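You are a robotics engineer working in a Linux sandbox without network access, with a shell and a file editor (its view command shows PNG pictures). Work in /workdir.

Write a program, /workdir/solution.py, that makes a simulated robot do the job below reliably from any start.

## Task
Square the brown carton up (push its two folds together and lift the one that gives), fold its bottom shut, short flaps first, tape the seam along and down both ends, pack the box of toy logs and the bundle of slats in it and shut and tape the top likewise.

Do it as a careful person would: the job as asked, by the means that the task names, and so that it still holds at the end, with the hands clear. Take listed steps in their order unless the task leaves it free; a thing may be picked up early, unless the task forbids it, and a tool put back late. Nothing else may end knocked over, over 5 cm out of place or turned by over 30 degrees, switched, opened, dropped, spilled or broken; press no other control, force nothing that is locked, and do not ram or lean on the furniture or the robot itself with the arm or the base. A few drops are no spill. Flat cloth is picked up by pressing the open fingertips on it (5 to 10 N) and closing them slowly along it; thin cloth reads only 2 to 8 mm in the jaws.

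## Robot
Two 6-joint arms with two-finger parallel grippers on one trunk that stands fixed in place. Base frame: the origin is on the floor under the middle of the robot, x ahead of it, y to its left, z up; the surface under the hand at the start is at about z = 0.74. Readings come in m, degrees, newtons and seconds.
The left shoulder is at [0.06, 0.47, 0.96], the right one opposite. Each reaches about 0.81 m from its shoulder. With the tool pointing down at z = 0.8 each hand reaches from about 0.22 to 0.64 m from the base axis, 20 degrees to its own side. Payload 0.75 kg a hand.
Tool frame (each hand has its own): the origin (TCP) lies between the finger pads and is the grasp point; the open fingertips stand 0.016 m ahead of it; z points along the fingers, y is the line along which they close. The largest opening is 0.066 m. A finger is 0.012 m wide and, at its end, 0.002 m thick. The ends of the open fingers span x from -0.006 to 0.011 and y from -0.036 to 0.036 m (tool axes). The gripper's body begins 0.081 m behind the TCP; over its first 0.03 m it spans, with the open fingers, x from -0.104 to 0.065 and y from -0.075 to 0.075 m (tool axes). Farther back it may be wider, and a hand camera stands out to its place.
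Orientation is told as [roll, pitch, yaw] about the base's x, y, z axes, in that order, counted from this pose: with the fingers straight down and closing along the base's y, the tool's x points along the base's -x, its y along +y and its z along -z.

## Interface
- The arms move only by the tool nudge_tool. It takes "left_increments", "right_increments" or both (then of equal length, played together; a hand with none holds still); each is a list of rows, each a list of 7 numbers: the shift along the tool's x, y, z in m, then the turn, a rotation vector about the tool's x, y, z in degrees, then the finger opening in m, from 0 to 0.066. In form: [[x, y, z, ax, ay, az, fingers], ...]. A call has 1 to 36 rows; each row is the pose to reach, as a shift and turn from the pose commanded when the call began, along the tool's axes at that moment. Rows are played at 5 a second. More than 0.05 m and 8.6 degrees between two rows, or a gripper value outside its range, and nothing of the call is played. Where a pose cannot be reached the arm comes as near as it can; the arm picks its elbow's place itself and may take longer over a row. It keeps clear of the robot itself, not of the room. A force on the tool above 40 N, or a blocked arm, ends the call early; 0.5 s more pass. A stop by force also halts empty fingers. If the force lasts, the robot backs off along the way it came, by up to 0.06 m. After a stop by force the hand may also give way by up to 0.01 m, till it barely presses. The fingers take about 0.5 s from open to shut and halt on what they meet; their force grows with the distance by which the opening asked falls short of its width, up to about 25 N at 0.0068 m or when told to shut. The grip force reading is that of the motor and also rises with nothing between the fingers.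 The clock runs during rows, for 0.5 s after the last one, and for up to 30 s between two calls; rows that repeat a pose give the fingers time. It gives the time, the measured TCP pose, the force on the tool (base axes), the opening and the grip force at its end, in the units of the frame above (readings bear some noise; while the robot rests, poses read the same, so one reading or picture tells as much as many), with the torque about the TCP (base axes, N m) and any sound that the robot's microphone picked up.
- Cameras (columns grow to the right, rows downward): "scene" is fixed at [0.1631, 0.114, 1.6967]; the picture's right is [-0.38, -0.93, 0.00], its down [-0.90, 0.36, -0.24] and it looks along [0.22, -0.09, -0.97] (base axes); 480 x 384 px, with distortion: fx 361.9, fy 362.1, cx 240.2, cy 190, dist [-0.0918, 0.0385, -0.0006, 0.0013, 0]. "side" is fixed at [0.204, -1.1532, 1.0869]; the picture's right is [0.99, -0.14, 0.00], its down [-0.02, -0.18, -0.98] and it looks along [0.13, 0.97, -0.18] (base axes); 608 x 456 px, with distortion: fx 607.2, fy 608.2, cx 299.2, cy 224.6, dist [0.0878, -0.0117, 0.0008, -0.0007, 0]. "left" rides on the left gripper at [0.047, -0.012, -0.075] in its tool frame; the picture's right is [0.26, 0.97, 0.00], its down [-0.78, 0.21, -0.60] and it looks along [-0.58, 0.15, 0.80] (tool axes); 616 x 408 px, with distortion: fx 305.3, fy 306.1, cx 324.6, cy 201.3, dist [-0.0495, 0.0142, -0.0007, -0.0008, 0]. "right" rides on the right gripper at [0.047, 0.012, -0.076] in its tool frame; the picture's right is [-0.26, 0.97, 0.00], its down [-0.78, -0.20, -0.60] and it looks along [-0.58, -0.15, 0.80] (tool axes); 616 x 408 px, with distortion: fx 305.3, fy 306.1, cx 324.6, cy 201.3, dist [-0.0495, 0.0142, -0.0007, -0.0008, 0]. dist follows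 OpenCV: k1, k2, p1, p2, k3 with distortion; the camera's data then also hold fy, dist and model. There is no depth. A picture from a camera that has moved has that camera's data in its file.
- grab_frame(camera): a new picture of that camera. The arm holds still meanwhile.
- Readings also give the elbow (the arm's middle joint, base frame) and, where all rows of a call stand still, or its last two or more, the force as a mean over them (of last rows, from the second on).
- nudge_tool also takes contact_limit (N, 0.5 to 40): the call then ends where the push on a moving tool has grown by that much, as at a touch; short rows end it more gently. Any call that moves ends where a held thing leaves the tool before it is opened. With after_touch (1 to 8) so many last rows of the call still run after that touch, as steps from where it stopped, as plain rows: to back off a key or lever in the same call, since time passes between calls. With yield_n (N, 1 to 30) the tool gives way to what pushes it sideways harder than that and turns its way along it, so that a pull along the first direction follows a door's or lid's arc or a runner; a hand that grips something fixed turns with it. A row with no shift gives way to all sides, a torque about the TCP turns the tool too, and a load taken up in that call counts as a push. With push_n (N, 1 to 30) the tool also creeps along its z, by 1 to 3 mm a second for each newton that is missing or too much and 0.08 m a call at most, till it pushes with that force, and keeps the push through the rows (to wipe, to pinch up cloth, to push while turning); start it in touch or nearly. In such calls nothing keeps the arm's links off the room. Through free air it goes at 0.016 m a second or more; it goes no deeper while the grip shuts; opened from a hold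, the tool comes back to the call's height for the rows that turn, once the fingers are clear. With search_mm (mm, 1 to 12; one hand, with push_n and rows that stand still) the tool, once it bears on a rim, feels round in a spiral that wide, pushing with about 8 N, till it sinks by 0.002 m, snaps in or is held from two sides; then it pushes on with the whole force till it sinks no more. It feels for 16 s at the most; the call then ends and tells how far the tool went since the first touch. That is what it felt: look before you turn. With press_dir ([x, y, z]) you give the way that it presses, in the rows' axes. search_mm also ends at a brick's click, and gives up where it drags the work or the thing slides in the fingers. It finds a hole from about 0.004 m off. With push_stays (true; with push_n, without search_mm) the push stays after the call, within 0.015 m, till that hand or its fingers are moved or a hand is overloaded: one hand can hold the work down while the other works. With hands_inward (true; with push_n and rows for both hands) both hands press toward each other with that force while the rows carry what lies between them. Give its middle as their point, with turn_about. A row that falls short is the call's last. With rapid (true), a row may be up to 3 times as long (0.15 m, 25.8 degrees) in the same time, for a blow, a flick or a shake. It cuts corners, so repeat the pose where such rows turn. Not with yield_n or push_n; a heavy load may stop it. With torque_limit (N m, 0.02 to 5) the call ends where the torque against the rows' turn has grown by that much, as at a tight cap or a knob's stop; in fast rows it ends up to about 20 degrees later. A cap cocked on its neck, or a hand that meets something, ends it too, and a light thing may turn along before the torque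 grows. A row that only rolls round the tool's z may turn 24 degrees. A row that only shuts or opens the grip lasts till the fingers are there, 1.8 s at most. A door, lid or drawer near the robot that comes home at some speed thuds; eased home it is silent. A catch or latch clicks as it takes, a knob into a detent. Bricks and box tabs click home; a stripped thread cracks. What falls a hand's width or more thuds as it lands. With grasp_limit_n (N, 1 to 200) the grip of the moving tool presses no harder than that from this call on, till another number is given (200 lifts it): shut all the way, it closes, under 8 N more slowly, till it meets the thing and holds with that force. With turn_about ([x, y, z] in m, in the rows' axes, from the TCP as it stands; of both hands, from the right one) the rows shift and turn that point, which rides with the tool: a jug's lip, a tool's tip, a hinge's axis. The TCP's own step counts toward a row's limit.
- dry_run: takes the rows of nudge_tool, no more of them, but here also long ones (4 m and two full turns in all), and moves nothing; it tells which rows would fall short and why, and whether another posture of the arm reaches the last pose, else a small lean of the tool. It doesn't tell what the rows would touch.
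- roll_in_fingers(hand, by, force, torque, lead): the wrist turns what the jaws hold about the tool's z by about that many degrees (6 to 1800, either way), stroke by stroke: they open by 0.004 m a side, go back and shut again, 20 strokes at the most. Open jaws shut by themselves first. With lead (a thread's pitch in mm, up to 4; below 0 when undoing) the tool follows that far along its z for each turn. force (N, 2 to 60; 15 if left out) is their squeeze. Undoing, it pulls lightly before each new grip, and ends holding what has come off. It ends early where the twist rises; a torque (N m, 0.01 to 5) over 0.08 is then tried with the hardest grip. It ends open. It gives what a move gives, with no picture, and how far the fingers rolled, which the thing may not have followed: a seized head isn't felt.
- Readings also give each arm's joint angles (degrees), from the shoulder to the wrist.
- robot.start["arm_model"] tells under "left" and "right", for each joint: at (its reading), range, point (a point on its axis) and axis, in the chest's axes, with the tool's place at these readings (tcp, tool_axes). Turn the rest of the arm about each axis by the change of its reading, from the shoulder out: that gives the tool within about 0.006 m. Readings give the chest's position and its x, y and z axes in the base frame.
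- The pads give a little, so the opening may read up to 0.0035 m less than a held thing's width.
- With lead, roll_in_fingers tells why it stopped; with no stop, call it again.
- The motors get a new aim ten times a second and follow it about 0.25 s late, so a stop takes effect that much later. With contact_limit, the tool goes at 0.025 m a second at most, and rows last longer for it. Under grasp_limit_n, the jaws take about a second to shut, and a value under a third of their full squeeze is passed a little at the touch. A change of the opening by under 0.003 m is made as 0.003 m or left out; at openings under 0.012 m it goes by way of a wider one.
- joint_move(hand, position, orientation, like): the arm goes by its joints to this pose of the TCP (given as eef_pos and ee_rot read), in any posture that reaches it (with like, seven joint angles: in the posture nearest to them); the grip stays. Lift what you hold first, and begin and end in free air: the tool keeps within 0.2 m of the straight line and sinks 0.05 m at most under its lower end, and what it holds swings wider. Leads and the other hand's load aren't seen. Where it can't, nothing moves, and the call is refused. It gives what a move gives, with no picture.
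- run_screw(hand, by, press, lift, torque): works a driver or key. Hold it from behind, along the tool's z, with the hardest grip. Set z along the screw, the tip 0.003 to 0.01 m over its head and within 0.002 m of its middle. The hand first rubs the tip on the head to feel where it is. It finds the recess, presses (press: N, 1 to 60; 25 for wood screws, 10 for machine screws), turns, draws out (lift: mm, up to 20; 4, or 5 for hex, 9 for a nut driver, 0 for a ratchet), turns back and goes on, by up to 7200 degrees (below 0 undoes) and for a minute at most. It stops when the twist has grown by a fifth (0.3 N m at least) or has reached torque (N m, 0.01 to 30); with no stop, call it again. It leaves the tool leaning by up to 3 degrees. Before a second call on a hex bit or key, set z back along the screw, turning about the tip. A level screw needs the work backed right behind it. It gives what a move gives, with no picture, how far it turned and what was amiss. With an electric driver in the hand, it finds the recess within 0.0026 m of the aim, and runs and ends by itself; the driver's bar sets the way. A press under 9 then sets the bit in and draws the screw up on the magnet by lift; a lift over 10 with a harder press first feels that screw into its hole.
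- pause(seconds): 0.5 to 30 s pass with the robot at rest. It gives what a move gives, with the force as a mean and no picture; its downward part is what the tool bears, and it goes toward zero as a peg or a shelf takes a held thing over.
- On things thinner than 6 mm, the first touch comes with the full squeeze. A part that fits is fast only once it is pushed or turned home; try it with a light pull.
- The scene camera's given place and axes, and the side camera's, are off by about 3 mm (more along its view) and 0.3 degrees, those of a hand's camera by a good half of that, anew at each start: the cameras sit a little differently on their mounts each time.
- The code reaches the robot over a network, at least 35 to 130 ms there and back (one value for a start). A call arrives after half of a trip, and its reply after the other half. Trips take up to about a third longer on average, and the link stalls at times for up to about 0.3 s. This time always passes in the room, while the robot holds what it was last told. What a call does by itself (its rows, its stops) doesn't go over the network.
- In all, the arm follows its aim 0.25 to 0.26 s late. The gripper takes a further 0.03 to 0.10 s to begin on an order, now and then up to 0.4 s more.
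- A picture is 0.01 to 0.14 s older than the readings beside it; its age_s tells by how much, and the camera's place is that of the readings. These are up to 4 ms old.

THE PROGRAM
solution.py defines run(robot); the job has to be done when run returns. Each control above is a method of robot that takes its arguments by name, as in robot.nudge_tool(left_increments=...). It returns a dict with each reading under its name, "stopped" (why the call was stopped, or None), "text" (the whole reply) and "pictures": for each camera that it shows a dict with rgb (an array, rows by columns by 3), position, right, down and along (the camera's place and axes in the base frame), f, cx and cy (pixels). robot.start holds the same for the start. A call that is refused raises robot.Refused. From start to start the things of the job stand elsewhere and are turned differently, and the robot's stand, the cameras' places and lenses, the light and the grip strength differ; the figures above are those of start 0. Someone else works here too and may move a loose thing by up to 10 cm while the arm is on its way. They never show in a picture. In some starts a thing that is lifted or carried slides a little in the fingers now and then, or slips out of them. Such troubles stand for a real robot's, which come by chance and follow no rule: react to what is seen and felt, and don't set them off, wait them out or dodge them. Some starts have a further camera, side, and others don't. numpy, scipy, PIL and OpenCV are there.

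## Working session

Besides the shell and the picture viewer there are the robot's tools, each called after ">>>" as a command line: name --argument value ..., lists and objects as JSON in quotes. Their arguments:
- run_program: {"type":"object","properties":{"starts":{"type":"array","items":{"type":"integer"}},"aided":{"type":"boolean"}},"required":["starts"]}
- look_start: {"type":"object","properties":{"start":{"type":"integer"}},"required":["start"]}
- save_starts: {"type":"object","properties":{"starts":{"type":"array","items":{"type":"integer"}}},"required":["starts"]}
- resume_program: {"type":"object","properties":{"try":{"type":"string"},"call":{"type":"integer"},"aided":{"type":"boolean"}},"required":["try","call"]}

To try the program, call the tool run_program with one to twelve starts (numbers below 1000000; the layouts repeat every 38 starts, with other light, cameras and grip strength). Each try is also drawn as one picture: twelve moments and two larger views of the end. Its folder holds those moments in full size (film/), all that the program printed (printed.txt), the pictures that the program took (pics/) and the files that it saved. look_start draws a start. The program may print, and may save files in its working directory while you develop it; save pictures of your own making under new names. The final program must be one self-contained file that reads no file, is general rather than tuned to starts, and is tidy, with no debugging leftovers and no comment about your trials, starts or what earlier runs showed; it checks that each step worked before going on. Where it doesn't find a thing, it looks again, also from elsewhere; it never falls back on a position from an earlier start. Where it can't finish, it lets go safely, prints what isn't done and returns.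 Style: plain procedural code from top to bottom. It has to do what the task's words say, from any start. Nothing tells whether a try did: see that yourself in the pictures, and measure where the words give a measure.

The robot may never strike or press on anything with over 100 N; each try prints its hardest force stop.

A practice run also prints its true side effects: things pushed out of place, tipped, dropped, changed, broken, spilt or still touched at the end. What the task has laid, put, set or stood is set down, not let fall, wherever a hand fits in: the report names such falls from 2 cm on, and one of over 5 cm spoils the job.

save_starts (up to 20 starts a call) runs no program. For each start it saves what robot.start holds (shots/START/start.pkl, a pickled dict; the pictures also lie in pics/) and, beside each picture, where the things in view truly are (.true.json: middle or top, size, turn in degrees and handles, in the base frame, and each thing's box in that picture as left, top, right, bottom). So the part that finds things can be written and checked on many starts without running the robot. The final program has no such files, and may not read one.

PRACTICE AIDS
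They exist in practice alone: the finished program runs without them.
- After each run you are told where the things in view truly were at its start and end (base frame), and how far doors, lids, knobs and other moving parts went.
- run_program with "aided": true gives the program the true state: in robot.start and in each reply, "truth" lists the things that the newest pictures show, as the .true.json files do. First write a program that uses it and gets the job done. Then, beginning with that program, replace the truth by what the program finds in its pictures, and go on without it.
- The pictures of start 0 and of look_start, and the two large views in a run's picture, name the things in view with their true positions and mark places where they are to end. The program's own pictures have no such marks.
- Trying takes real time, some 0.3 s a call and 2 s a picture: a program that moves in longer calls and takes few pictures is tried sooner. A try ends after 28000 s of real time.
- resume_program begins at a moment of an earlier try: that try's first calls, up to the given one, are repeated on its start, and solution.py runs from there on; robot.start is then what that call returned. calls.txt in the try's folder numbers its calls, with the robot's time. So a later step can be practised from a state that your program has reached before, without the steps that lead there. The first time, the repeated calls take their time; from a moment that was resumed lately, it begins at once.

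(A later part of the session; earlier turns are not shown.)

```bash
cd /workdir && ls && ls src tools exp | head -100 && wc -l src/*.py && cat src/parts && cat src/core.py
```

```text
exp
pics
runs
shots
solution.py
src
start0
tools
v
exp:
e1.py
e10.py
e11.py
e12.py
e13.py
e14.py
e15.py
e16.py
e17.py
e18.py
e19.py
e2.py
e20.py
e21.py
e22.py
e23.py
e24.py
e25.py
e26.py
e27.py
e28.py
e29.py
e3.py
e30.py
e31.py
e32.py
e33.py
e34.py
e35.py
e36.py
e4.py
e5.py
e6.py
e7.py
e8.py
e9.py
f1.py
f2.py
f3.py
f4.py
f5.py
f6.py
f7.py
g1.py
g2.py
g3.py
g4.py
g5.py
g6.py
g7.py
h1.py
i1.py
j1.py
j2.py
j3.py
j4.py
j5.py
k1.py
k2.py

src:
core.py
core_h1.py
core_old.py
dev.py
dev_h1.py
dev_i1.py
dev_old.py
find.py
find_i1.py
job.py
job_h1.py
job_i1.py
parts
see.py
see_old.py

tools:
build.py
cal.pkl
col.py
data.py
design.py
env.py
ev.py
ev1.py
ev2.py
ev3.py
ev4.py
fake.py
fakeall.sh
fk.py
front.json
front.py
geo.py
goods.py
kin.py
lay.py
leaf.py
   334 src/core.py
   296 src/core_h1.py
   252 src/core_old.py
   142 src/dev.py
   131 src/dev_h1.py
   142 src/dev_i1.py
   133 src/dev_old.py
   239 src/find.py
   157 src/find_i1.py
   554 src/job.py
   274 src/job_h1.py
   440 src/job_i1.py
   153 src/see.py
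   164 src/see_old.py
  3411 total
src/core.py src/see.py src/find.py src/job.py
import re
from collections import namedtuple

import cv2
import numpy as np
from scipy.optimize import minimize
from scipy.spatial.transform import Rotation as Rot

HANDS = ("left", "right")
CAMERAS = ("scene", *HANDS)
SIDE = {"left": -1, "right": 1}
X, Y, UP = np.eye(3)
TOOL_DOWN = np.diag([-1.0, 1.0, -1.0])
TOOL_IN_WRIST = np.array([[0.0, 0.0, 1.0], [0.0, 1.0, 0.0], [-1.0, 0.0, 0.0]])
UPPER_ARM, UPPER_BEND, FOREARM, HAND = 0.3059, 11.23, 0.3, 0.1997
JOINT_LOW = np.array([-175, -104, 13, -173, -103, -173])
JOINT_HIGH = np.array([175, 69, 176, 173, 124, 173])
NEUTRAL = (10.0, -5.0, 95.0, 0.0, 80.0, 0.0)
OPEN = 0.066
HAND_POINTS = np.array([(x, y, z) for xs, ys, zs in (((0.002,), (-0.036, 0.036), (0.016, -0.02, -0.05)),
                                                     ((-0.03, 0.03), (-0.075, -0.025, 0.025, 0.075), (-0.081, -0.14)),
                                                     ((-0.104, -0.07, 0.065), (-0.025, 0.025), (-0.078, -0.115)),
                                                     ((-0.035, 0.035), (-0.035, 0.035), (-0.2,)))
                        for x in xs for y in ys for z in zs])
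SLACK = np.array([0.17, 0.3, 0.48, 0.15, 0.27, 0.2])
SAG = np.array([[0, 0, 0], [1.055, 0.754, 0.181], [0, 0.401, 0.035], [0, 0, 0.545], [0, 0, 0.29], [0, 0, 0]])
LOAD_SAG = np.array([0, 1.15, 0.5, 3.5, 2.3, 3.0])
SOFTNESS = np.array([0.26, 0.3, 0.18, 0.7, 0.2, 3.0])
S = {}


class Unfinished(Exception):
    pass


def unit(v):
    return np.asarray(v, float) / np.linalg.norm(v)


def turn(axis, degrees):
    return cv2.Rodrigues(unit(axis) * np.radians(degrees))[0]


def level(heading):
    return np.array([np.cos(np.radians(heading)), np.sin(np.radians(heading)), 0.0])


def heading_of(v):
    return float(np.degrees(np.arctan2(v[1], v[0])))


def wrap(angle, period=360):
    return (angle + period / 2) % period - period / 2


def aim(heading, dip, roll=0.0):
    """Tool axes with the fingers pointing along heading, dip degrees below the horizon."""
    return turn(UP, heading) @ turn(Y, dip - 90) @ TOOL_DOWN @ turn(UP, roll)


def shoulder(h):
    return np.array([0.06, -0.47 * SIDE[h], 0.96])


def links(h, q):
    """The axes of the six joints, the directions of upper arm, forearm and hand, and the tool's axes."""
    s = SIDE[h]
    waist = turn(UP, s * q[0])
    fore = waist @ turn(Y, q[1] + q[2] - 90) @ turn(X, s * q[3])
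    hand = fore @ turn(Y, q[4]) @ turn(X, s * q[5])
    joints = np.array([s * UP, waist[:, 1], waist[:, 1], s * fore[:, 0], fore[:, 1], s * hand[:, 0]])
    return joints, np.array([waist @ turn(Y, q[1] + UPPER_BEND) @ UP, fore[:, 0], hand[:, 0]]), hand @ TOOL_IN_WRIST


def forward(h, q):
    _, limbs, axes = links(h, q)
    return shoulder(h) + np.array([UPPER_ARM, FOREARM, HAND]) @ limbs, axes


def sag(h, q):
    """By how many degrees each joint gives under the weight of the arm and of what the hand carries."""
    joints, limbs, axes = links(h, q)
    levers = SAG @ limbs
    if S["load"][h] is not None:
        from_wrist = HAND * limbs[2] + axes @ S["load"][h]
        from_elbow = from_wrist + FOREARM * limbs[1]
        from_shoulder = from_elbow + UPPER_ARM * limbs[0]
        levers += LOAD_SAG[:, None] * np.array([from_shoulder] * 2 + [from_elbow] + [from_wrist] * 3)
    return np.sum(joints * np.cross(UP, levers), axis=1)


def strain(h, q, push):
    """By how many degrees each joint has to be led on for the tool to push with the given force."""
    joints, limbs, _ = links(h, q)
    levers = np.cumsum((np.array([[UPPER_ARM], [FOREARM], [HAND]]) * limbs)[::-1], axis=0)[[2, 2, 1, 0, 0, 0]]
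    return SOFTNESS * np.sum(joints * np.cross(levers, push), axis=1)


def inverse(h, p, axes, near):
    """Joint angles for a tool pose, nearest to the given ones; None if the arm is too short."""
    s = SIDE[h]
    w = p - HAND * axes[:, 2] - shoulder(h)
    d = np.linalg.norm(w)
    if d >= UPPER_ARM + FOREARM:
        return None
    lift = np.degrees(np.arcsin(w[2] / d) + np.arccos((UPPER_ARM ** 2 + d * d - FOREARM ** 2) / (2 * UPPER_ARM * d)))
    bend = np.degrees(np.arccos((UPPER_ARM ** 2 + FOREARM ** 2 - d * d) / (2 * UPPER_ARM * FOREARM)))
    arm = [s * heading_of(w), 90 - lift - UPPER_BEND, 180 - bend + UPPER_BEND]
    m = (turn(UP, s * arm[0]) @ turn(Y, arm[1] + arm[2] - 90)).T @ axes @ TOOL_IN_WRIST.T
    a, b, c = np.degrees([np.arctan2(m[1, 0], -m[2, 0]), np.arccos(np.clip(m[0, 0], -1, 1)), np.arctan2(m[0, 1], m[0, 2])])
    ways = [np.array(arm + [s * a, b, s * c]), np.array(arm + [s * a + 180, -b, s * c + 180])]
    ways = sorted((near + wrap(q - near) for q in ways), key=lambda q: np.abs(q - near).sum())
    return ways[0] if within(h, ways[0]) or abs(near[4]) > 20 else wrap(ways[1])


def note(reply):
    """Keeps a reply's readings, with the tool poses corrected by the joints' offsets."""
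    for h in HANDS:
        if h + "_eef_pos" in reply:
            axes = Rot.from_euler("xyz", reply[h + "_ee_rot"], degrees=True).as_matrix() @ TOOL_DOWN
            S["read"][h] = (np.array(reply[h + "_eef_pos"]), axes)
            S["joints"][h] = np.delete(reply[h + "_joint angles"], 2)
            S["at"][h] = true_pose(h, S["read"][h], S["joints"][h], S["offset"][h])
            S["force"][h] = np.array(reply[h + "_ft_force"])
            S["width"][h] = reply[h + "_gripper_width"]
    S["heard"] += reply.get("heard", "")
    S["views"] = None
    return reply


def true_pose(h, read, joints, offset):
    (p0, r0), (p1, r1) = forward(h, joints), forward(h, joints + offset)
    return read[0] + p1 - p0, r1 @ r0.T @ read[1]


def begin(robot):
    S.update(robot=robot, read={}, at={}, joints={}, force={}, width={}, heard="", things={}, cast={}, packed=[], way_back=None,
             mount={camera: np.zeros(6) for camera in CAMERAS},
             offset={h: np.zeros(6) for h in HANDS}, lead={h: np.zeros(6) for h in HANDS},
             grip={h: OPEN for h in HANDS}, push={h: np.zeros(3) for h in HANDS}, load={h: None for h in HANDS})
    note(robot.start)
    S["sent"] = dict(S["read"])
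    S["goal"] = dict(S["joints"])
    S["cmd"] = dict(S["at"])


def set_offsets(h, offset):
    S["goal"][h] = S["goal"][h] + offset - S["offset"][h]
    S["offset"][h] = np.array(offset, float)
    S["cmd"][h] = forward(h, S["goal"][h])
    S["at"][h] = true_pose(h, S["read"][h], S["joints"][h], S["offset"][h])


def between(a, b, t):
    swing = Rot.from_matrix(a[1].T @ b[1]).as_rotvec()
    return (a[0] + (b[0] - a[0]) * t, a[1] @ Rot.from_rotvec(swing * t).as_matrix(),
            *(u + (v - u) * t for u, v in zip(a[2:], b[2:])))


def gap(a, b):
    return np.linalg.norm(b[0] - a[0]), np.degrees(Rot.from_matrix(a[1].T @ b[1]).magnitude())


def within(h, q):
    return q is not None and np.all(JOINT_LOW < q - S["offset"][h]) and np.all(q - S["offset"][h] < JOINT_HIGH)


def plan_rows(h, poses):
    """Turns true poses into rows of (joints, lead against the joints' friction, pose to send, opening)."""
    q, lead, rows = S["goal"][h], S["lead"][h], []
    for p, axes, grip, push in poses:
        new = inverse(h, p, axes, q)
        if not within(h, new):
            raise Unfinished(f"the {h} hand can't reach {np.round(p, 3)}")
        give = sag(h, new)
        slack = SLACK + np.eye(6)[1] * 0.6 * abs(give[1])
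        lead = np.clip(lead + 8 * (new - q), -slack, slack)
        q = new
        rows.append((q, lead, forward(h, q - S["offset"][h] - give + lead + strain(h, q, push)), grip, push))
    return rows


def play(rows):
    """Plays planned rows and keeps track of where the command lies afterwards."""
    for k in range(0, len(next(iter(rows.values()))), 36):
        part = {h: r[k:k + 36] for h, r in rows.items()}
        args = {}
        for h, r in part.items():
            p0, r0 = S["sent"][h]
            args[h + "_increments"] = [
                [*map(float, r0.T @ (p - p0)), *map(float, Rot.from_matrix(r0.T @ axes).as_rotvec(degrees=True)),
                 float(np.clip(grip, 0, OPEN))] for _, _, (p, axes), grip, _ in r]
        reply = note(S["robot"].nudge_tool(**args))
        short = next((f"{key}: {text}" for key, text in reply.items() if "out of reach" in key
                      and max(map(float, re.findall(r"short by ([\d.]+) m", text)), default=1) > 0.012), None)
        if reply["stopped"] or short:
            for h in HANDS if reply["stopped"] else part:
                rest_at(h, S["joints"][h] + S["offset"][h])
            raise Unfinished(reply["stopped"] or short)
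        for h, r in part.items():
            S["goal"][h], S["lead"][h], S["sent"][h], S["grip"][h], S["push"][h] = r[-1]
            S["cmd"][h] = forward(h, S["goal"][h])
            S["goal"][h] = inverse(h, *S["cmd"][h], S["joints"][h] + S["offset"][h])


def rest_at(h, q):
    """Notes that the command lies where it holds the arm at these true joint angles."""
    S["goal"][h], S["cmd"][h], S["sent"][h] = q, forward(h, q), forward(h, q - S["offset"][h] - sag(h, q))
    S["lead"][h], S["push"][h] = np.zeros(6), np.zeros(3)


def move(left=None, right=None, step=0.03, swing=7.0):
    """Takes one or both hands along straight lines through (position, axes[, opening[, push]]) poses."""
    paths = {h: [p] if isinstance(p, tuple) else list(p) for h, p in zip(HANDS, (left, right)) if p is not None}
    last = {h: (*S["cmd"][h], S["grip"][h], S["push"][h]) for h in paths}
    poses = {h: [] for h in paths}
    for k in range(max(map(len, paths.values()))):
        goal = {}
        for h, path in paths.items():
            w = path[min(k, len(path) - 1)]
            w = (*w, None, np.zeros(3)) if len(w) == 2 else (*w, np.zeros(3))[:4]
            goal[h] = tuple(old if new is None else np.asarray(new, float) for old, new in zip(last[h], w))
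        n = max(int(max(np.divide(gap(last[h], goal[h]), (step, swing)).max(),
                        np.linalg.norm(goal[h][3] - last[h][3]) / 8) - 1e-6) + 1 for h in paths)
        for h in paths:
            poses[h] += [between(last[h], goal[h], (i + 1) / n) for i in range(n)]
        last = goal
    rows = {h: plan_rows(h, poses[h]) for h in paths}
    for h in rows:
        sent = [S["sent"][h]] + [row[2] for row in rows[h]]
        if step > 0.002 and any(d > 0.048 or a > 8.4 for d, a in map(gap, sent, sent[1:])):
            return move(left, right, 0.7 * step, 0.7 * swing)
    play(rows)


def follow(h, q, poses):
    """The joint angles along a path begun in posture q, or None where a joint leaves its range or has to race."""
    way, last = [q], poses[0]
    for pose in poses[1:]:
        d, a = gap(last, pose)
        n = int(max(d / 0.02, a / 6)) + 1
        for i in range(n):
            way.append(inverse(h, *between(last[:2], pose[:2], (i + 1) / n), way[-1]))
            if not within(h, way[-1]) or np.abs(way[-1] - way[-2]).max() > 45:
                return None
        last = pose
    return np.array(way)


def posture(h, poses, spare=0.5):
    """The joint angles at the first pose from which the arm gets through the others best, or None."""
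    q = inverse(h, *poses[0][:2], np.zeros(6))
    options = []
    for start in [] if q is None else (q, wrap(q * [1, 1, 1, 1, -1, 1] + [0, 0, 0, 180, 0, 180])):
        way = follow(h, start, poses) if within(h, start) else None
        if way is not None:
            room = np.minimum(way - S["offset"][h] - JOINT_LOW, JOINT_HIGH - way + S["offset"][h])
            if room.min() > spare:
                cost = np.abs(start - S["goal"][h]).max() - 8 * min(room[:, 3:].min(), 25) + 60 * (start[4] < 0)
                options.append((cost, start))
    return min(options, key=lambda option: option[0])[1] if options else None


def reaches(h, poses, spare=0.5):
    return posture(h, poses, spare) is not None


def glide(h, q):
    """Turns all joints evenly to these angles."""
    steps = int(np.abs(q - S["goal"][h]).max() / 6) + 2
    move(**{h: [forward(h, angles) for angles in np.linspace(S["goal"][h], q, steps)[1:]]}, step=0.04, swing=8)


def swing_to(h, q):
    """Takes an arm by its joints to these joint angles; tells whether the robot found a way."""
    p, axes = forward(h, q - S["offset"][h] - sag(h, q))
    try:
        reply = note(S["robot"].joint_move(
            hand=h, position=p.tolist(), like=np.insert(q, 2, 0).tolist(),
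            orientation=Rot.from_matrix(axes @ TOOL_DOWN).as_euler("xyz", degrees=True).tolist()))
    except S["robot"].Refused:
        return False
    if reply["stopped"]:
        for hand in HANDS:
            rest_at(hand, S["joints"][hand] + S["offset"][hand])
        raise Unfinished(reply["stopped"])
    rest_at(h, q)
    return True


def jump(h, *poses):
    """Takes a hand through free air to the first pose, in a posture that suits the ones to follow."""
    q = posture(h, poses)
    if q is None:
        raise Unfinished(f"the {h} hand can't reach {np.round(poses[0][0], 3)} and go on from there")
    way = follow(h, S["goal"][h], [S["cmd"][h], poses[0]])
    if way is not None and np.abs(way[-1] - q).max() < 1 and np.abs(np.diff(way, axis=0)).max() < 20:
        move(**{h: poses[0]}, step=0.04, swing=8)
    elif swing_to(h, q) or swing_to(h, np.array(NEUTRAL)) and swing_to(h, q):
        move(**{h: poses[0]})
    else:
        raise Unfinished(f"the {h} arm finds no way to {np.round(poses[0][0], 3)}")


def hand_points(poses):
    return np.concatenate([pose[0] + HAND_POINTS @ pose[1].T for pose in poses])


def clearance(points, without=None):
    """How near the points come to the things that have been seen."""
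    return min((np.abs((points - centre) @ axes) - size / 2).max(axis=1).min()
               for name, (centre, axes, size) in S["things"].items() if name != without)


def at(point, axes, part, *opening):
    """The tool pose that brings a part of the hand, given in the tool's axes, to a point."""
    return (point - axes @ part, axes, *opening)


def where(h, part):
    return S["at"][h][0] + S["at"][h][1] @ part


def shifted(pose, by):
    return (pose[0] + by, *pose[1:])


def pressing(pose, newtons):
    return (*pose[:3], -UP * newtons)


def both(path, **options):
    """Moves both hands along the path that a function gives for each."""
    move(**{h: path(h) for h in HANDS}, **options)
```

```bash
cd /workdir && cat src/see.py src/find.py
```

```text
LEAFLET_GUESS = np.array([0.68, -0.08, 0.87])
LEAFLET_AXES = np.array([-Y, unit([0.6, 0, 1]), unit([-1, 0, 0.6])]).T
LEAFLET_VIEWS = ((-25, -25, 148, 76, 83, -26), (50, -30, 150, -100, 30, 15), (39, 7, 150, -18, -52, 71),
                 (46, 11, 61, -8, 82, 15))
LOOKOUTS = ({"left": (np.array([0.36, 0.27, 1.18]), aim(-85, 87), OPEN), "right": (np.array([0.46, -0.39, 1.15]), aim(105, 82), OPEN)},
            {"left": (np.array([0.42, 0.40, 1.12]), aim(-75, 84), OPEN), "right": (np.array([0.38, -0.55, 1.12]), aim(85, 88), OPEN)},
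            {"left": (np.array([0.28, 0.10, 1.2]), aim(-20, 90), OPEN), "right": (np.array([0.28, -0.28, 1.2]), aim(10, 90), OPEN)})
ERROR_SPREAD = np.array(([1, 0.25, 0.3, 3, 1, 1.7] + [0.0017] * 3 + [0.17] * 3) * 2
                        + [0.003, 0.003, 0.005] + [0.3] * 3 + [0.1, 0.3, 0.3])


def arm_corners(h):
    """Points round the hand and round the forearm."""
    limbs = links(h, S["joints"][h] + S["offset"][h])[1]
    ends = shoulder(h) + np.cumsum([UPPER_ARM * limbs[0], FOREARM * limbs[1]], axis=0)
    return hand_points([S["at"][h]]), (ends[:, None] + 0.06 * np.vstack([np.eye(3), -np.eye(3)])).reshape(-1, 3)


def look(camera):
    """A new picture, freed of distortion, with the readings that its camera's place depends on."""
    picture = S["robot"].grab_frame(camera=camera)["pictures"][camera]
    lens = np.array([[picture["f"], 0, picture["cx"]], [0, picture["fy"], picture["cy"]], [0, 0, 1]])
    view = dict(camera=camera, lens=lens, rgb=cv2.undistort(picture["rgb"], lens, np.array(picture["dist"], float)),
                told=(np.array(picture["position"]), np.array([picture[k] for k in ("right", "down", "along")]).T),
                arm=(S["read"].get(camera), S["joints"].get(camera)),
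                robot=[corners for h in HANDS if h != camera for corners in arm_corners(h)])
    view["place"] = camera_place(view, S["offset"].get(camera), S["mount"][camera])
    return view


def camera_place(view, offset, mount):
    position, axes = view["told"]
    if view["camera"] in HANDS:
        read, joints = view["arm"]
        tool = true_pose(view["camera"], read, joints, offset)
        error = tool[1] @ read[1].T
        position, axes = tool[0] + error @ (position - read[0]), error @ axes
    return position + axes @ mount[:3], axes @ Rot.from_rotvec(mount[3:], degrees=True).as_matrix()


def project(view, points):
    d = (points - view["place"][0]) @ view["place"][1]
    return d[..., :2] / np.maximum(d[..., 2:], 0.005) * np.diag(view["lens"])[:2] + view["lens"][:2, 2]


def rectify(view, image, points):
    """What a picture shows at a grid of points."""
    return cv2.remap(image, project(view, points).astype(np.float32), None, cv2.INTER_LINEAR)


def leaflet_features(view):
    """Features of the print, found in a frontal view: their rays in the camera's axes, and their descriptors."""
    def on_leaflet(cells):
        return LEAFLET_GUESS + (cells - [400, 300]) * [0.001, -0.001] @ LEAFLET_AXES[:, :2].T
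    grey = cv2.cvtColor(view["rgb"], cv2.COLOR_RGB2GRAY)
    frontal = rectify(view, grey, on_leaflet(np.dstack(np.meshgrid(np.arange(800), np.arange(600)))))
    keys, descriptors = cv2.SIFT_create(contrastThreshold=0.03).detectAndCompute(frontal, None)
    cells = np.array([key.pt for key in keys]).reshape(-1, 2)
    rays = (on_leaflet(cells) - view["place"][0]) @ view["place"][1]
    return cells, rays / rays[:, 2:], descriptors


def shared_features(a, b):
    """The rays of the features that two views have in common, or None."""
    if min(len(a[0]), len(b[0])) < 20:
        return None
    pairs = np.array([(m.queryIdx, m.trainIdx) for m, n in cv2.BFMatcher().knnMatch(a[2], b[2], k=2)
                      if m.distance < 0.75 * n.distance])
    if len(pairs) < 20:
        return None
    good = cv2.findHomography(a[0][pairs[:, 0]], b[0][pairs[:, 1]], cv2.RANSAC, 2.0)[1].ravel() > 0
    return (a[1][pairs[good, 0]], b[1][pairs[good, 1]]) if good.sum() >= 20 else None


def fit_errors(views):
    """Finds the joints' offsets and the cameras' mounting errors that make all views of the leaflet agree."""
    features = [leaflet_features(view) for view in views]
    shared = {(i, j): shared_features(features[i], features[j]) for i in range(len(views)) for j in range(i)}
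    shared = {pair: rays for pair, rays in shared.items() if rays}
    if not shared:
        return False

    def unpack(x):
        e = x * ERROR_SPREAD
        normal = unit(LEAFLET_AXES @ [e[31], e[32], 1])
        return (dict(left=e[:6], right=e[12:18]), dict(left=e[6:12], right=e[18:24], scene=e[24:30]),
                (normal, normal @ LEAFLET_GUESS + e[30]))

    def misfits(x):
        offset, mount, (normal, distance) = unpack(x)
        places = [camera_place(view, offset.get(view["camera"]), mount[view["camera"]]) for view in views]
        out = []
        for pair, rays in shared.items():
            spots, blur = [], 0
            for k, ray in zip(pair, rays):
                ray = ray @ places[k][1].T
                depth = ((distance - normal @ places[k][0]) / (ray @ normal))[:, None]
                spots.append(places[k][0] + depth * ray)
                blur = blur + (depth / views[k]["lens"][0, 0]) ** 2
            out.append(((spots[0] - spots[1]) @ LEAFLET_AXES[:, :2] / np.sqrt(blur)).ravel())
        return np.concatenate(out)

    x = np.zeros(len(ERROR_SPREAD))
    for tolerance in (100, 30, 10, 3, 1, 0.5, 0.5, 0.5):
        misfit = misfits(x)
        slopes = np.array([misfits(x + step) - misfit for step in np.eye(len(x)) * 1e-4]).T / 1e-4
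        weighted = slopes.T / (1 + (misfit / tolerance) ** 2) / (4 * tolerance) ** 2
        x -= np.linalg.solve(weighted @ slopes + np.eye(len(x)), weighted @ misfit + x)
    offset, S["mount"], (normal, distance) = unpack(x)
    S["_cal"] = (np.median(np.abs(misfit)), {k: len(r[0]) for k, r in shared.items()}, x)
    for h in HANDS:
        set_offsets(h, offset[h])
    spots = []
    for (k, _), (rays, _) in shared.items():
        position, axes = camera_place(views[k], offset.get(views[k]["camera"]), S["mount"][views[k]["camera"]])
        rays = rays @ axes.T
        spots += list(position + rays * ((distance - normal @ position) / (rays @ normal))[:, None])
    across = unit(np.cross(UP, normal))
    axes = np.array([across, np.cross(normal, across), normal]).T
    middle = axes @ np.percentile(spots @ axes, [0.5, 99.5], axis=0).mean(axis=0)
    S["things"]["leaflet"] = (middle - 0.05 * normal, axes, np.array([0.44, 0.33, 0.1]))
    used = [views[k]["camera"] for k in set(np.ravel(list(shared)))]
    return min(map(used.count, HANDS)) >= 3 and np.median(np.abs(misfit)) < 0.6


def calibrate():
    """Looks at the leaflet from several postures to learn how far the readings are off."""
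    views = []
    for h in HANDS:
        move(**{h: (np.array([0.36, -0.42 * SIDE[h], 1.12]), aim(0, 80))}, step=0.04, swing=8)
    for nod in (0, 6):
        views.append(look("scene"))
        for h in HANDS:
            for q in LEAFLET_VIEWS:
                if swing_to(h, np.add(q, [0, 0, 0, 0, nod, 0.0])):
                    views.append(look(h))
            jump(h, LOOKOUTS[0][h])
        if fit_errors(views):
            return
    raise Unfinished("the cameras don't show the leaflet well enough to calibrate the arms")


def survey(lookout=LOOKOUTS[0]):
    """Pictures from all cameras, with the hands clear of the work."""
    for h in HANDS:
        if gap(S["cmd"][h], lookout[h])[0] > 0.002:
            jump(h, lookout[h])
        if gap(S["cmd"][h], S["at"][h])[0] > 0.007:
            swing_to(h, S["goal"][h])
    S["views"] = S["views"] or [look(camera) for camera in CAMERAS]
    return S["views"]


TABLE = 0.74
TABLE_CELLS = np.dstack([*np.meshgrid(np.linspace(0.15, 0.8, 131), np.linspace(-0.62, 0.38, 201), indexing="ij"),
                         np.full((131, 201), TABLE)])
MATERIALS = ("card", "red", "green")
LOGS, SLATS, GUN = "box of toy logs", "bundle of slats", "tape gun"
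SIZES = {LOGS: (0.125, 0.052, 0.042), SLATS: (0.15, 0.032, 0.03)}
INVERTED, UPRIGHT = 162, 92
FLAP_ANGLES = ((0, 0, 0), (-16, -16, 0), (0, 0, 55), (50, 50, 87), (90, 90, 90))
Carton = namedtuple("Carton", "point heading wall flaps parts")


def ramp(x, low, high):
    return np.clip((x - low) / (high - low), 0, 1)


def tints(rgb):
    """How warm, how green and how bright each pixel is."""
    smooth = cv2.GaussianBlur(rgb.astype(np.float32), (0, 0), 0.6)
    r, g, b = np.moveaxis(np.log(smooth + 4), -1, 0)
    return r - b, g - (r + b) / 2, smooth.max(axis=-1)


def note_casts(views):
    """Learns from the blue table how each camera tinges its pictures."""
    for view in views:
        warm, green, bright = (rectify(view, image, TABLE_CELLS[34:80, 20:160]) for image in tints(view["rgb"]))
        plain = (bright > 0.35 * np.percentile(bright, 95)) & (np.abs(green) < 0.12)
        plain &= warm < np.percentile(warm[plain], 20) + 0.1
        S["cast"][view["camera"]] = np.median(warm[plain]), np.median(green[plain])


def materials(view):
    """How much each pixel looks like the table and like each of the materials, from 0 to 1."""
    if "materials" not in view:
        warm, green, bright = tints(view["rgb"])
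        warm, green = warm - S["cast"][view["camera"]][0], green - S["cast"][view["camera"]][1]
        view["materials"] = dict(table=ramp(warm, 0.28, 0.1) * ramp(np.abs(green), 0.16, 0.08) * ramp(bright, 25, 45),
                                 card=ramp(warm, 0.4, 0.62) * ramp(green, -0.1, -0.02) * ramp(bright, 18, 30),
                                 red=ramp(warm, 0.35, 0.6) * ramp(green, -0.06, -0.16) * ramp(bright, 14, 24),
                                 green=ramp(warm, 0.6, 0.4) * ramp(green, 0.12, 0.24) * ramp(bright, 14, 24))
        for corners in view["robot"]:
            cv2.fillConvexPoly(view["materials"]["table"], cv2.convexHull(project(view, corners).astype(np.int32)), 0)
    return view["materials"]


def evidence(view, material):
    """How much each pixel speaks for (up to 1) or against (down to -1) a part of that material covering it."""
    shares = materials(view)
    others = sum(shares[name] for name in MATERIALS if name != material)
    return 1.15 * shares[material] - 0.85 * shares["table"] - 0.35 * np.minimum(others, 1) - 0.15


def block(xs, ys, zs):
    return np.array([(x, y, z) for x in xs for y in ys for z in zs]) / 1000


def drum(x, y, radius, zs):
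    return np.array([(x, y, z) + radius * level(angle) for angle in range(0, 360, 18) for z in zs]) / 1000


def placed(parts, point, axes):
    return [(material, point + corners @ axes.T) for material, corners in parts]


def on_table(parts, x, y, heading):
    return placed(parts, np.array([x, y, TABLE]), turn(UP, heading))


# A thing is a list of convex parts (material, corners), given in its own axes.
GUN_PARTS = [("red", block((-61, 66), (-12, 10), (-17, 17))), ("card", drum(132, 24, 55, (-24, 24))),
             ("red", drum(132, 24, 37, (23, 25))),
             ("card", np.array([(x, y, z) for x, y in ((180, 51), (240, -29)) for z in (-24, 24)]) / 1000)]
PARTS = {LOGS: [("green", block((-62.5, 62.5), (-26, 26), (0, 42)))],
         SLATS: [(material, block(xs, (-16, 16), (0, 30)))
                 for material, xs in (("red", (-75, -25)), ("card", (-25, 25)), ("red", (25, 75)))],
         GUN: placed(GUN_PARTS, UP * 0.029, np.eye(3))}


def tube_parts(wall):
    """The carton on its side, its short walls risen to that angle."""
    cos, sin, _ = level(wall)
    half, lean, height = 105 + 3 * sin, 140 * cos, 8 + 138 * sin
    ring = [(half, 2), (half - lean, height), (-half - lean, height), (-half, 2)]
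    return [("card", np.array([(x, y, z) for x, z in (ring[k - 1], ring[k]) for y in (-115.5, 115.5)]) / 1000)
            for k in range(4)]


def carton_parts(top, wall, front, back, ends):
    """The carton on end, its walls that high, its upper flaps turned in by these angles."""
    short = 73 * level(wall)
    ring = [108 * X + short, -108 * X + short, -108 * X - short, 108 * X - short]
    parts = [np.array(ring) + 4 * UP] if top == UPRIGHT else []
    for a, b, angle in zip(ring, ring[1:] + ring[:1], (front, ends, back, ends)):
        flap = 71 * (level(angle)[0] * UP + level(angle)[1] * unit(np.cross(UP, b - a)))
        parts += [np.array([a, b, a + top * UP, b + top * UP]), np.array([a, b, a + flap, b + flap]) + top * UP]
    return [("card", corners / 1000) for corners in parts]


def silhouette(view, parts):
    """The materials that the parts would show, numbered from 1, in a window of the picture; and that window."""
    pixels = [project(view, corners) for _, corners in parts]
    size = np.array(view["rgb"].shape[1::-1])
    low = np.clip(np.concatenate(pixels).min(axis=0) - 12, 0, size - 1).astype(int)
    high = np.clip(np.concatenate(pixels).max(axis=0) + 12, low + 1, size).astype(int)
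    picture = np.zeros((high - low)[::-1], np.uint8)
    for k in np.argsort([-np.linalg.norm(corners.mean(axis=0) - view["place"][0]) for _, corners in parts]):
        hull = cv2.convexHull(((pixels[k] - low) * 16).astype(np.int32))
        cv2.fillConvexPoly(picture, hull, 1 + MATERIALS.index(parts[k][0]), shift=4)
    return picture, np.s_[low[1]:high[1], low[0]:high[0]]


def search(views, parts, headings):
    """The few places on the table (x, y, heading) where all of the parts get most votes."""
    rng, planes, probes, best = np.random.default_rng(0), {}, [], []
    for material, corners in parts:
        points = rng.dirichlet(np.full(len(corners), 2 / len(corners)), 60 // len(parts)) @ corners
        probes.append([(point[:2], (material, round(point[2] / 0.02) * 0.02)) for point in points])
    for material, z in {key for part in probes for _, key in part}:
        planes[material, z] = sum(rectify(view, evidence(view, material), TABLE_CELLS + UP * z) for view in views)
    for heading in headings:
        to_cells = turn(UP, heading)[:2, :2] / 0.005
        votes = [np.mean([np.roll(planes[key], -np.round(to_cells @ xy).astype(int), (0, 1)) for xy, key in part], axis=0)
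                 for part in probes]
        votes = np.mean(votes, axis=0) + np.min(votes, axis=0)
        best.append((votes.max(), *TABLE_CELLS.reshape(-1, 3)[votes.argmax(), :2], heading))
    return [row[1:] for row in sorted(best, reverse=True)[:5]]


def fit(views, build, starts, steps, spread):
    """The values for which the parts that build makes of them match the pictures best, sought from the best starts."""
    used = {material for material, _ in build(*starts[0])}
    maps = [{material: evidence(view, material) for material in used} for view in views]

    def cost(x, start):
        parts, total = build(*(start + x * steps)), 0
        for view, votes in zip(views, maps):
            picture, window = silhouette(view, parts)
            total += sum(votes[material][window][picture == 1 + MATERIALS.index(material)].sum() for material in used)
        return 20 * np.sum((x * steps / spread) ** 2) - total
    results, steps = [], np.array(steps, float)
    for start in sorted(np.array(starts, float), key=lambda start: cost(0, start))[:3]:
        x = np.zeros(len(start))
        for size in (1, -0.4):
            simplex = x + np.vstack([0 * x, size * np.eye(len(x))])
            x = minimize(cost, x, (start,), "Nelder-Mead", options=dict(initial_simplex=simplex, xatol=0.04, fatol=20)).x
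        results.append((cost(x, start), start + x * steps))
    return min(results, key=lambda result: result[0])[1]


def borne_out(views, parts):
    """Whether one camera at least shows the parts in their colours, with no bare table on them and no more of them beside."""
    rows = []
    for view in views:
        picture, window = silhouette(view, parts)
        shares = {name: share[window] for name, share in materials(view).items()}
        own = sum(shares[material] * (picture == 1 + k) for k, material in enumerate(MATERIALS))
        rim = (cv2.dilate(picture, np.ones((15, 15))) > 0) & (cv2.dilate(picture, np.ones((7, 7))) == 0)
        rows.append([(picture > 0).sum(), own.sum(), shares["table"][picture > 0].sum(),
                     rim.sum(), shares[parts[0][0]][rim].sum()])
    area, own, bare, rim, beside = np.transpose(rows)
    S["_agree"] = np.array(rows)
    return np.any(own > 0.62 * area + 20) and bare.sum() < 0.1 * area.sum() and beside.sum() < 0.2 * rim.sum()


def locate(views, parts, headings, *guesses):
    """Where on the table (x, y, heading) a thing of known shape is most likely to be."""
    starts = [*guesses, *search(views, parts, headings)]
    return fit(views, lambda *place: on_table(parts, *place), starts, [0.008, 0.008, 5], np.inf)


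def find_thing(views, name):
    """The middle of one of the goods or of the gun's handle and its heading, or None."""
    x, y, heading = locate(views, PARTS[name], range(-90, 270 if name == GUN else 90, 10))
    if borne_out(views, on_table(PARTS[name], x, y, heading)):
        return np.array([x, y, TABLE + (0.029 if name == GUN else SIZES[name][2] / 2)]), heading


def find_carton(views, top=None):
    """The carton as it lies on its side or, given the height of its walls, as it stands; or None."""
    def parts(*form):
        return carton_parts(top, *form) if top else tube_parts(*form)

    def build(x, y, heading, *form):
        return on_table(parts(*form), x, y, heading)
    forms = [(88, *angles) for angles in FLAP_ANGLES] if top else [(2,), (30,), (60,), (85,)]
    steps, spread = ([0.01, 0.01, 5, 6, 8, 8, 8], [1, 1, 360, 6, 4, 4, 4]) if top else ([0.01, 0.01, 5, 8], [1, 1, 360, 20])
    headings = range(40, 220 if top else 141, 10)
    values = fit(views, build, [(*place, *form) for form in forms for place in search(views, parts(*form), headings)], steps, spread)
    if top:
        values = fit(views, build, [(*values[:3], *form) for form in forms], steps, spread)
    if borne_out(views, build(*values)):
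        return Carton(np.array([*values[:2], TABLE]), values[2], values[3], values[4:], parts(*values[3:]))


def seek(what, find, *args):
    """Looks for a thing from the usual posture and, if need be, from others."""
    for lookout in LOOKOUTS:
        found = find(survey(lookout), *args)
        if found is not None:
            return found
    raise Unfinished(f"the {what} isn't to be seen as it should be")


def seek_carton(top=None):
    S["carton"] = seek("carton", find_carton, top)
    return S["carton"]


def note_thing(name, found):
    """Keeps the place of a thing and boxes round it, for the hands to stay clear of."""
    point, axes = found[0], turn(UP, found[1])
    if name == GUN:
        S["gun_place"] = found
        S["things"]["gun handle"] = (point + axes @ [0.094, -0.01, -0.005], axes, np.array([0.307, 0.07, 0.048]))
        S["things"]["tape roll"] = (point + axes @ [0.128, 0.025, 0], axes, np.array([0.09, 0.106, 0.058]))
    else:
        S["things"][name] = (point, axes, np.array(SIZES[name]))
    return found


def table_front(views):
    """Where the table begins, ahead of the robot."""
    blue = np.median([rectify(view, materials(view)["table"], TABLE_CELLS[:50, 20:160]) for view in views], axis=0).mean(axis=1)
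    rise = np.convolve(np.pad(blue, 4, "edge"), np.repeat([1, 0, -1], [4, 1, 4]), "valid")
    return TABLE_CELLS[rise.argmax(), 0, 0]


def seen_inside(views, box, name):
    """Whether the colour of one of the goods shows through the mouth of the carton."""
    material, areas = PARTS[name][0][0], []
    mouth = on_table([(material, block((-92, 92), (-58, 58), (UPRIGHT + 60,)))], *box[0][:2], box[1])
    for view in views:
        picture, window = silhouette(view, mouth)
        pixel = np.linalg.norm(view["place"][0] - box[0] - UP * 0.05) / view["lens"][0, 0]
        areas.append(materials(view)[material][window][picture > 0].sum() * pixel ** 2)
    S["_agree"] = np.array(areas)
    return max(areas) > 0.025 ** 2
```

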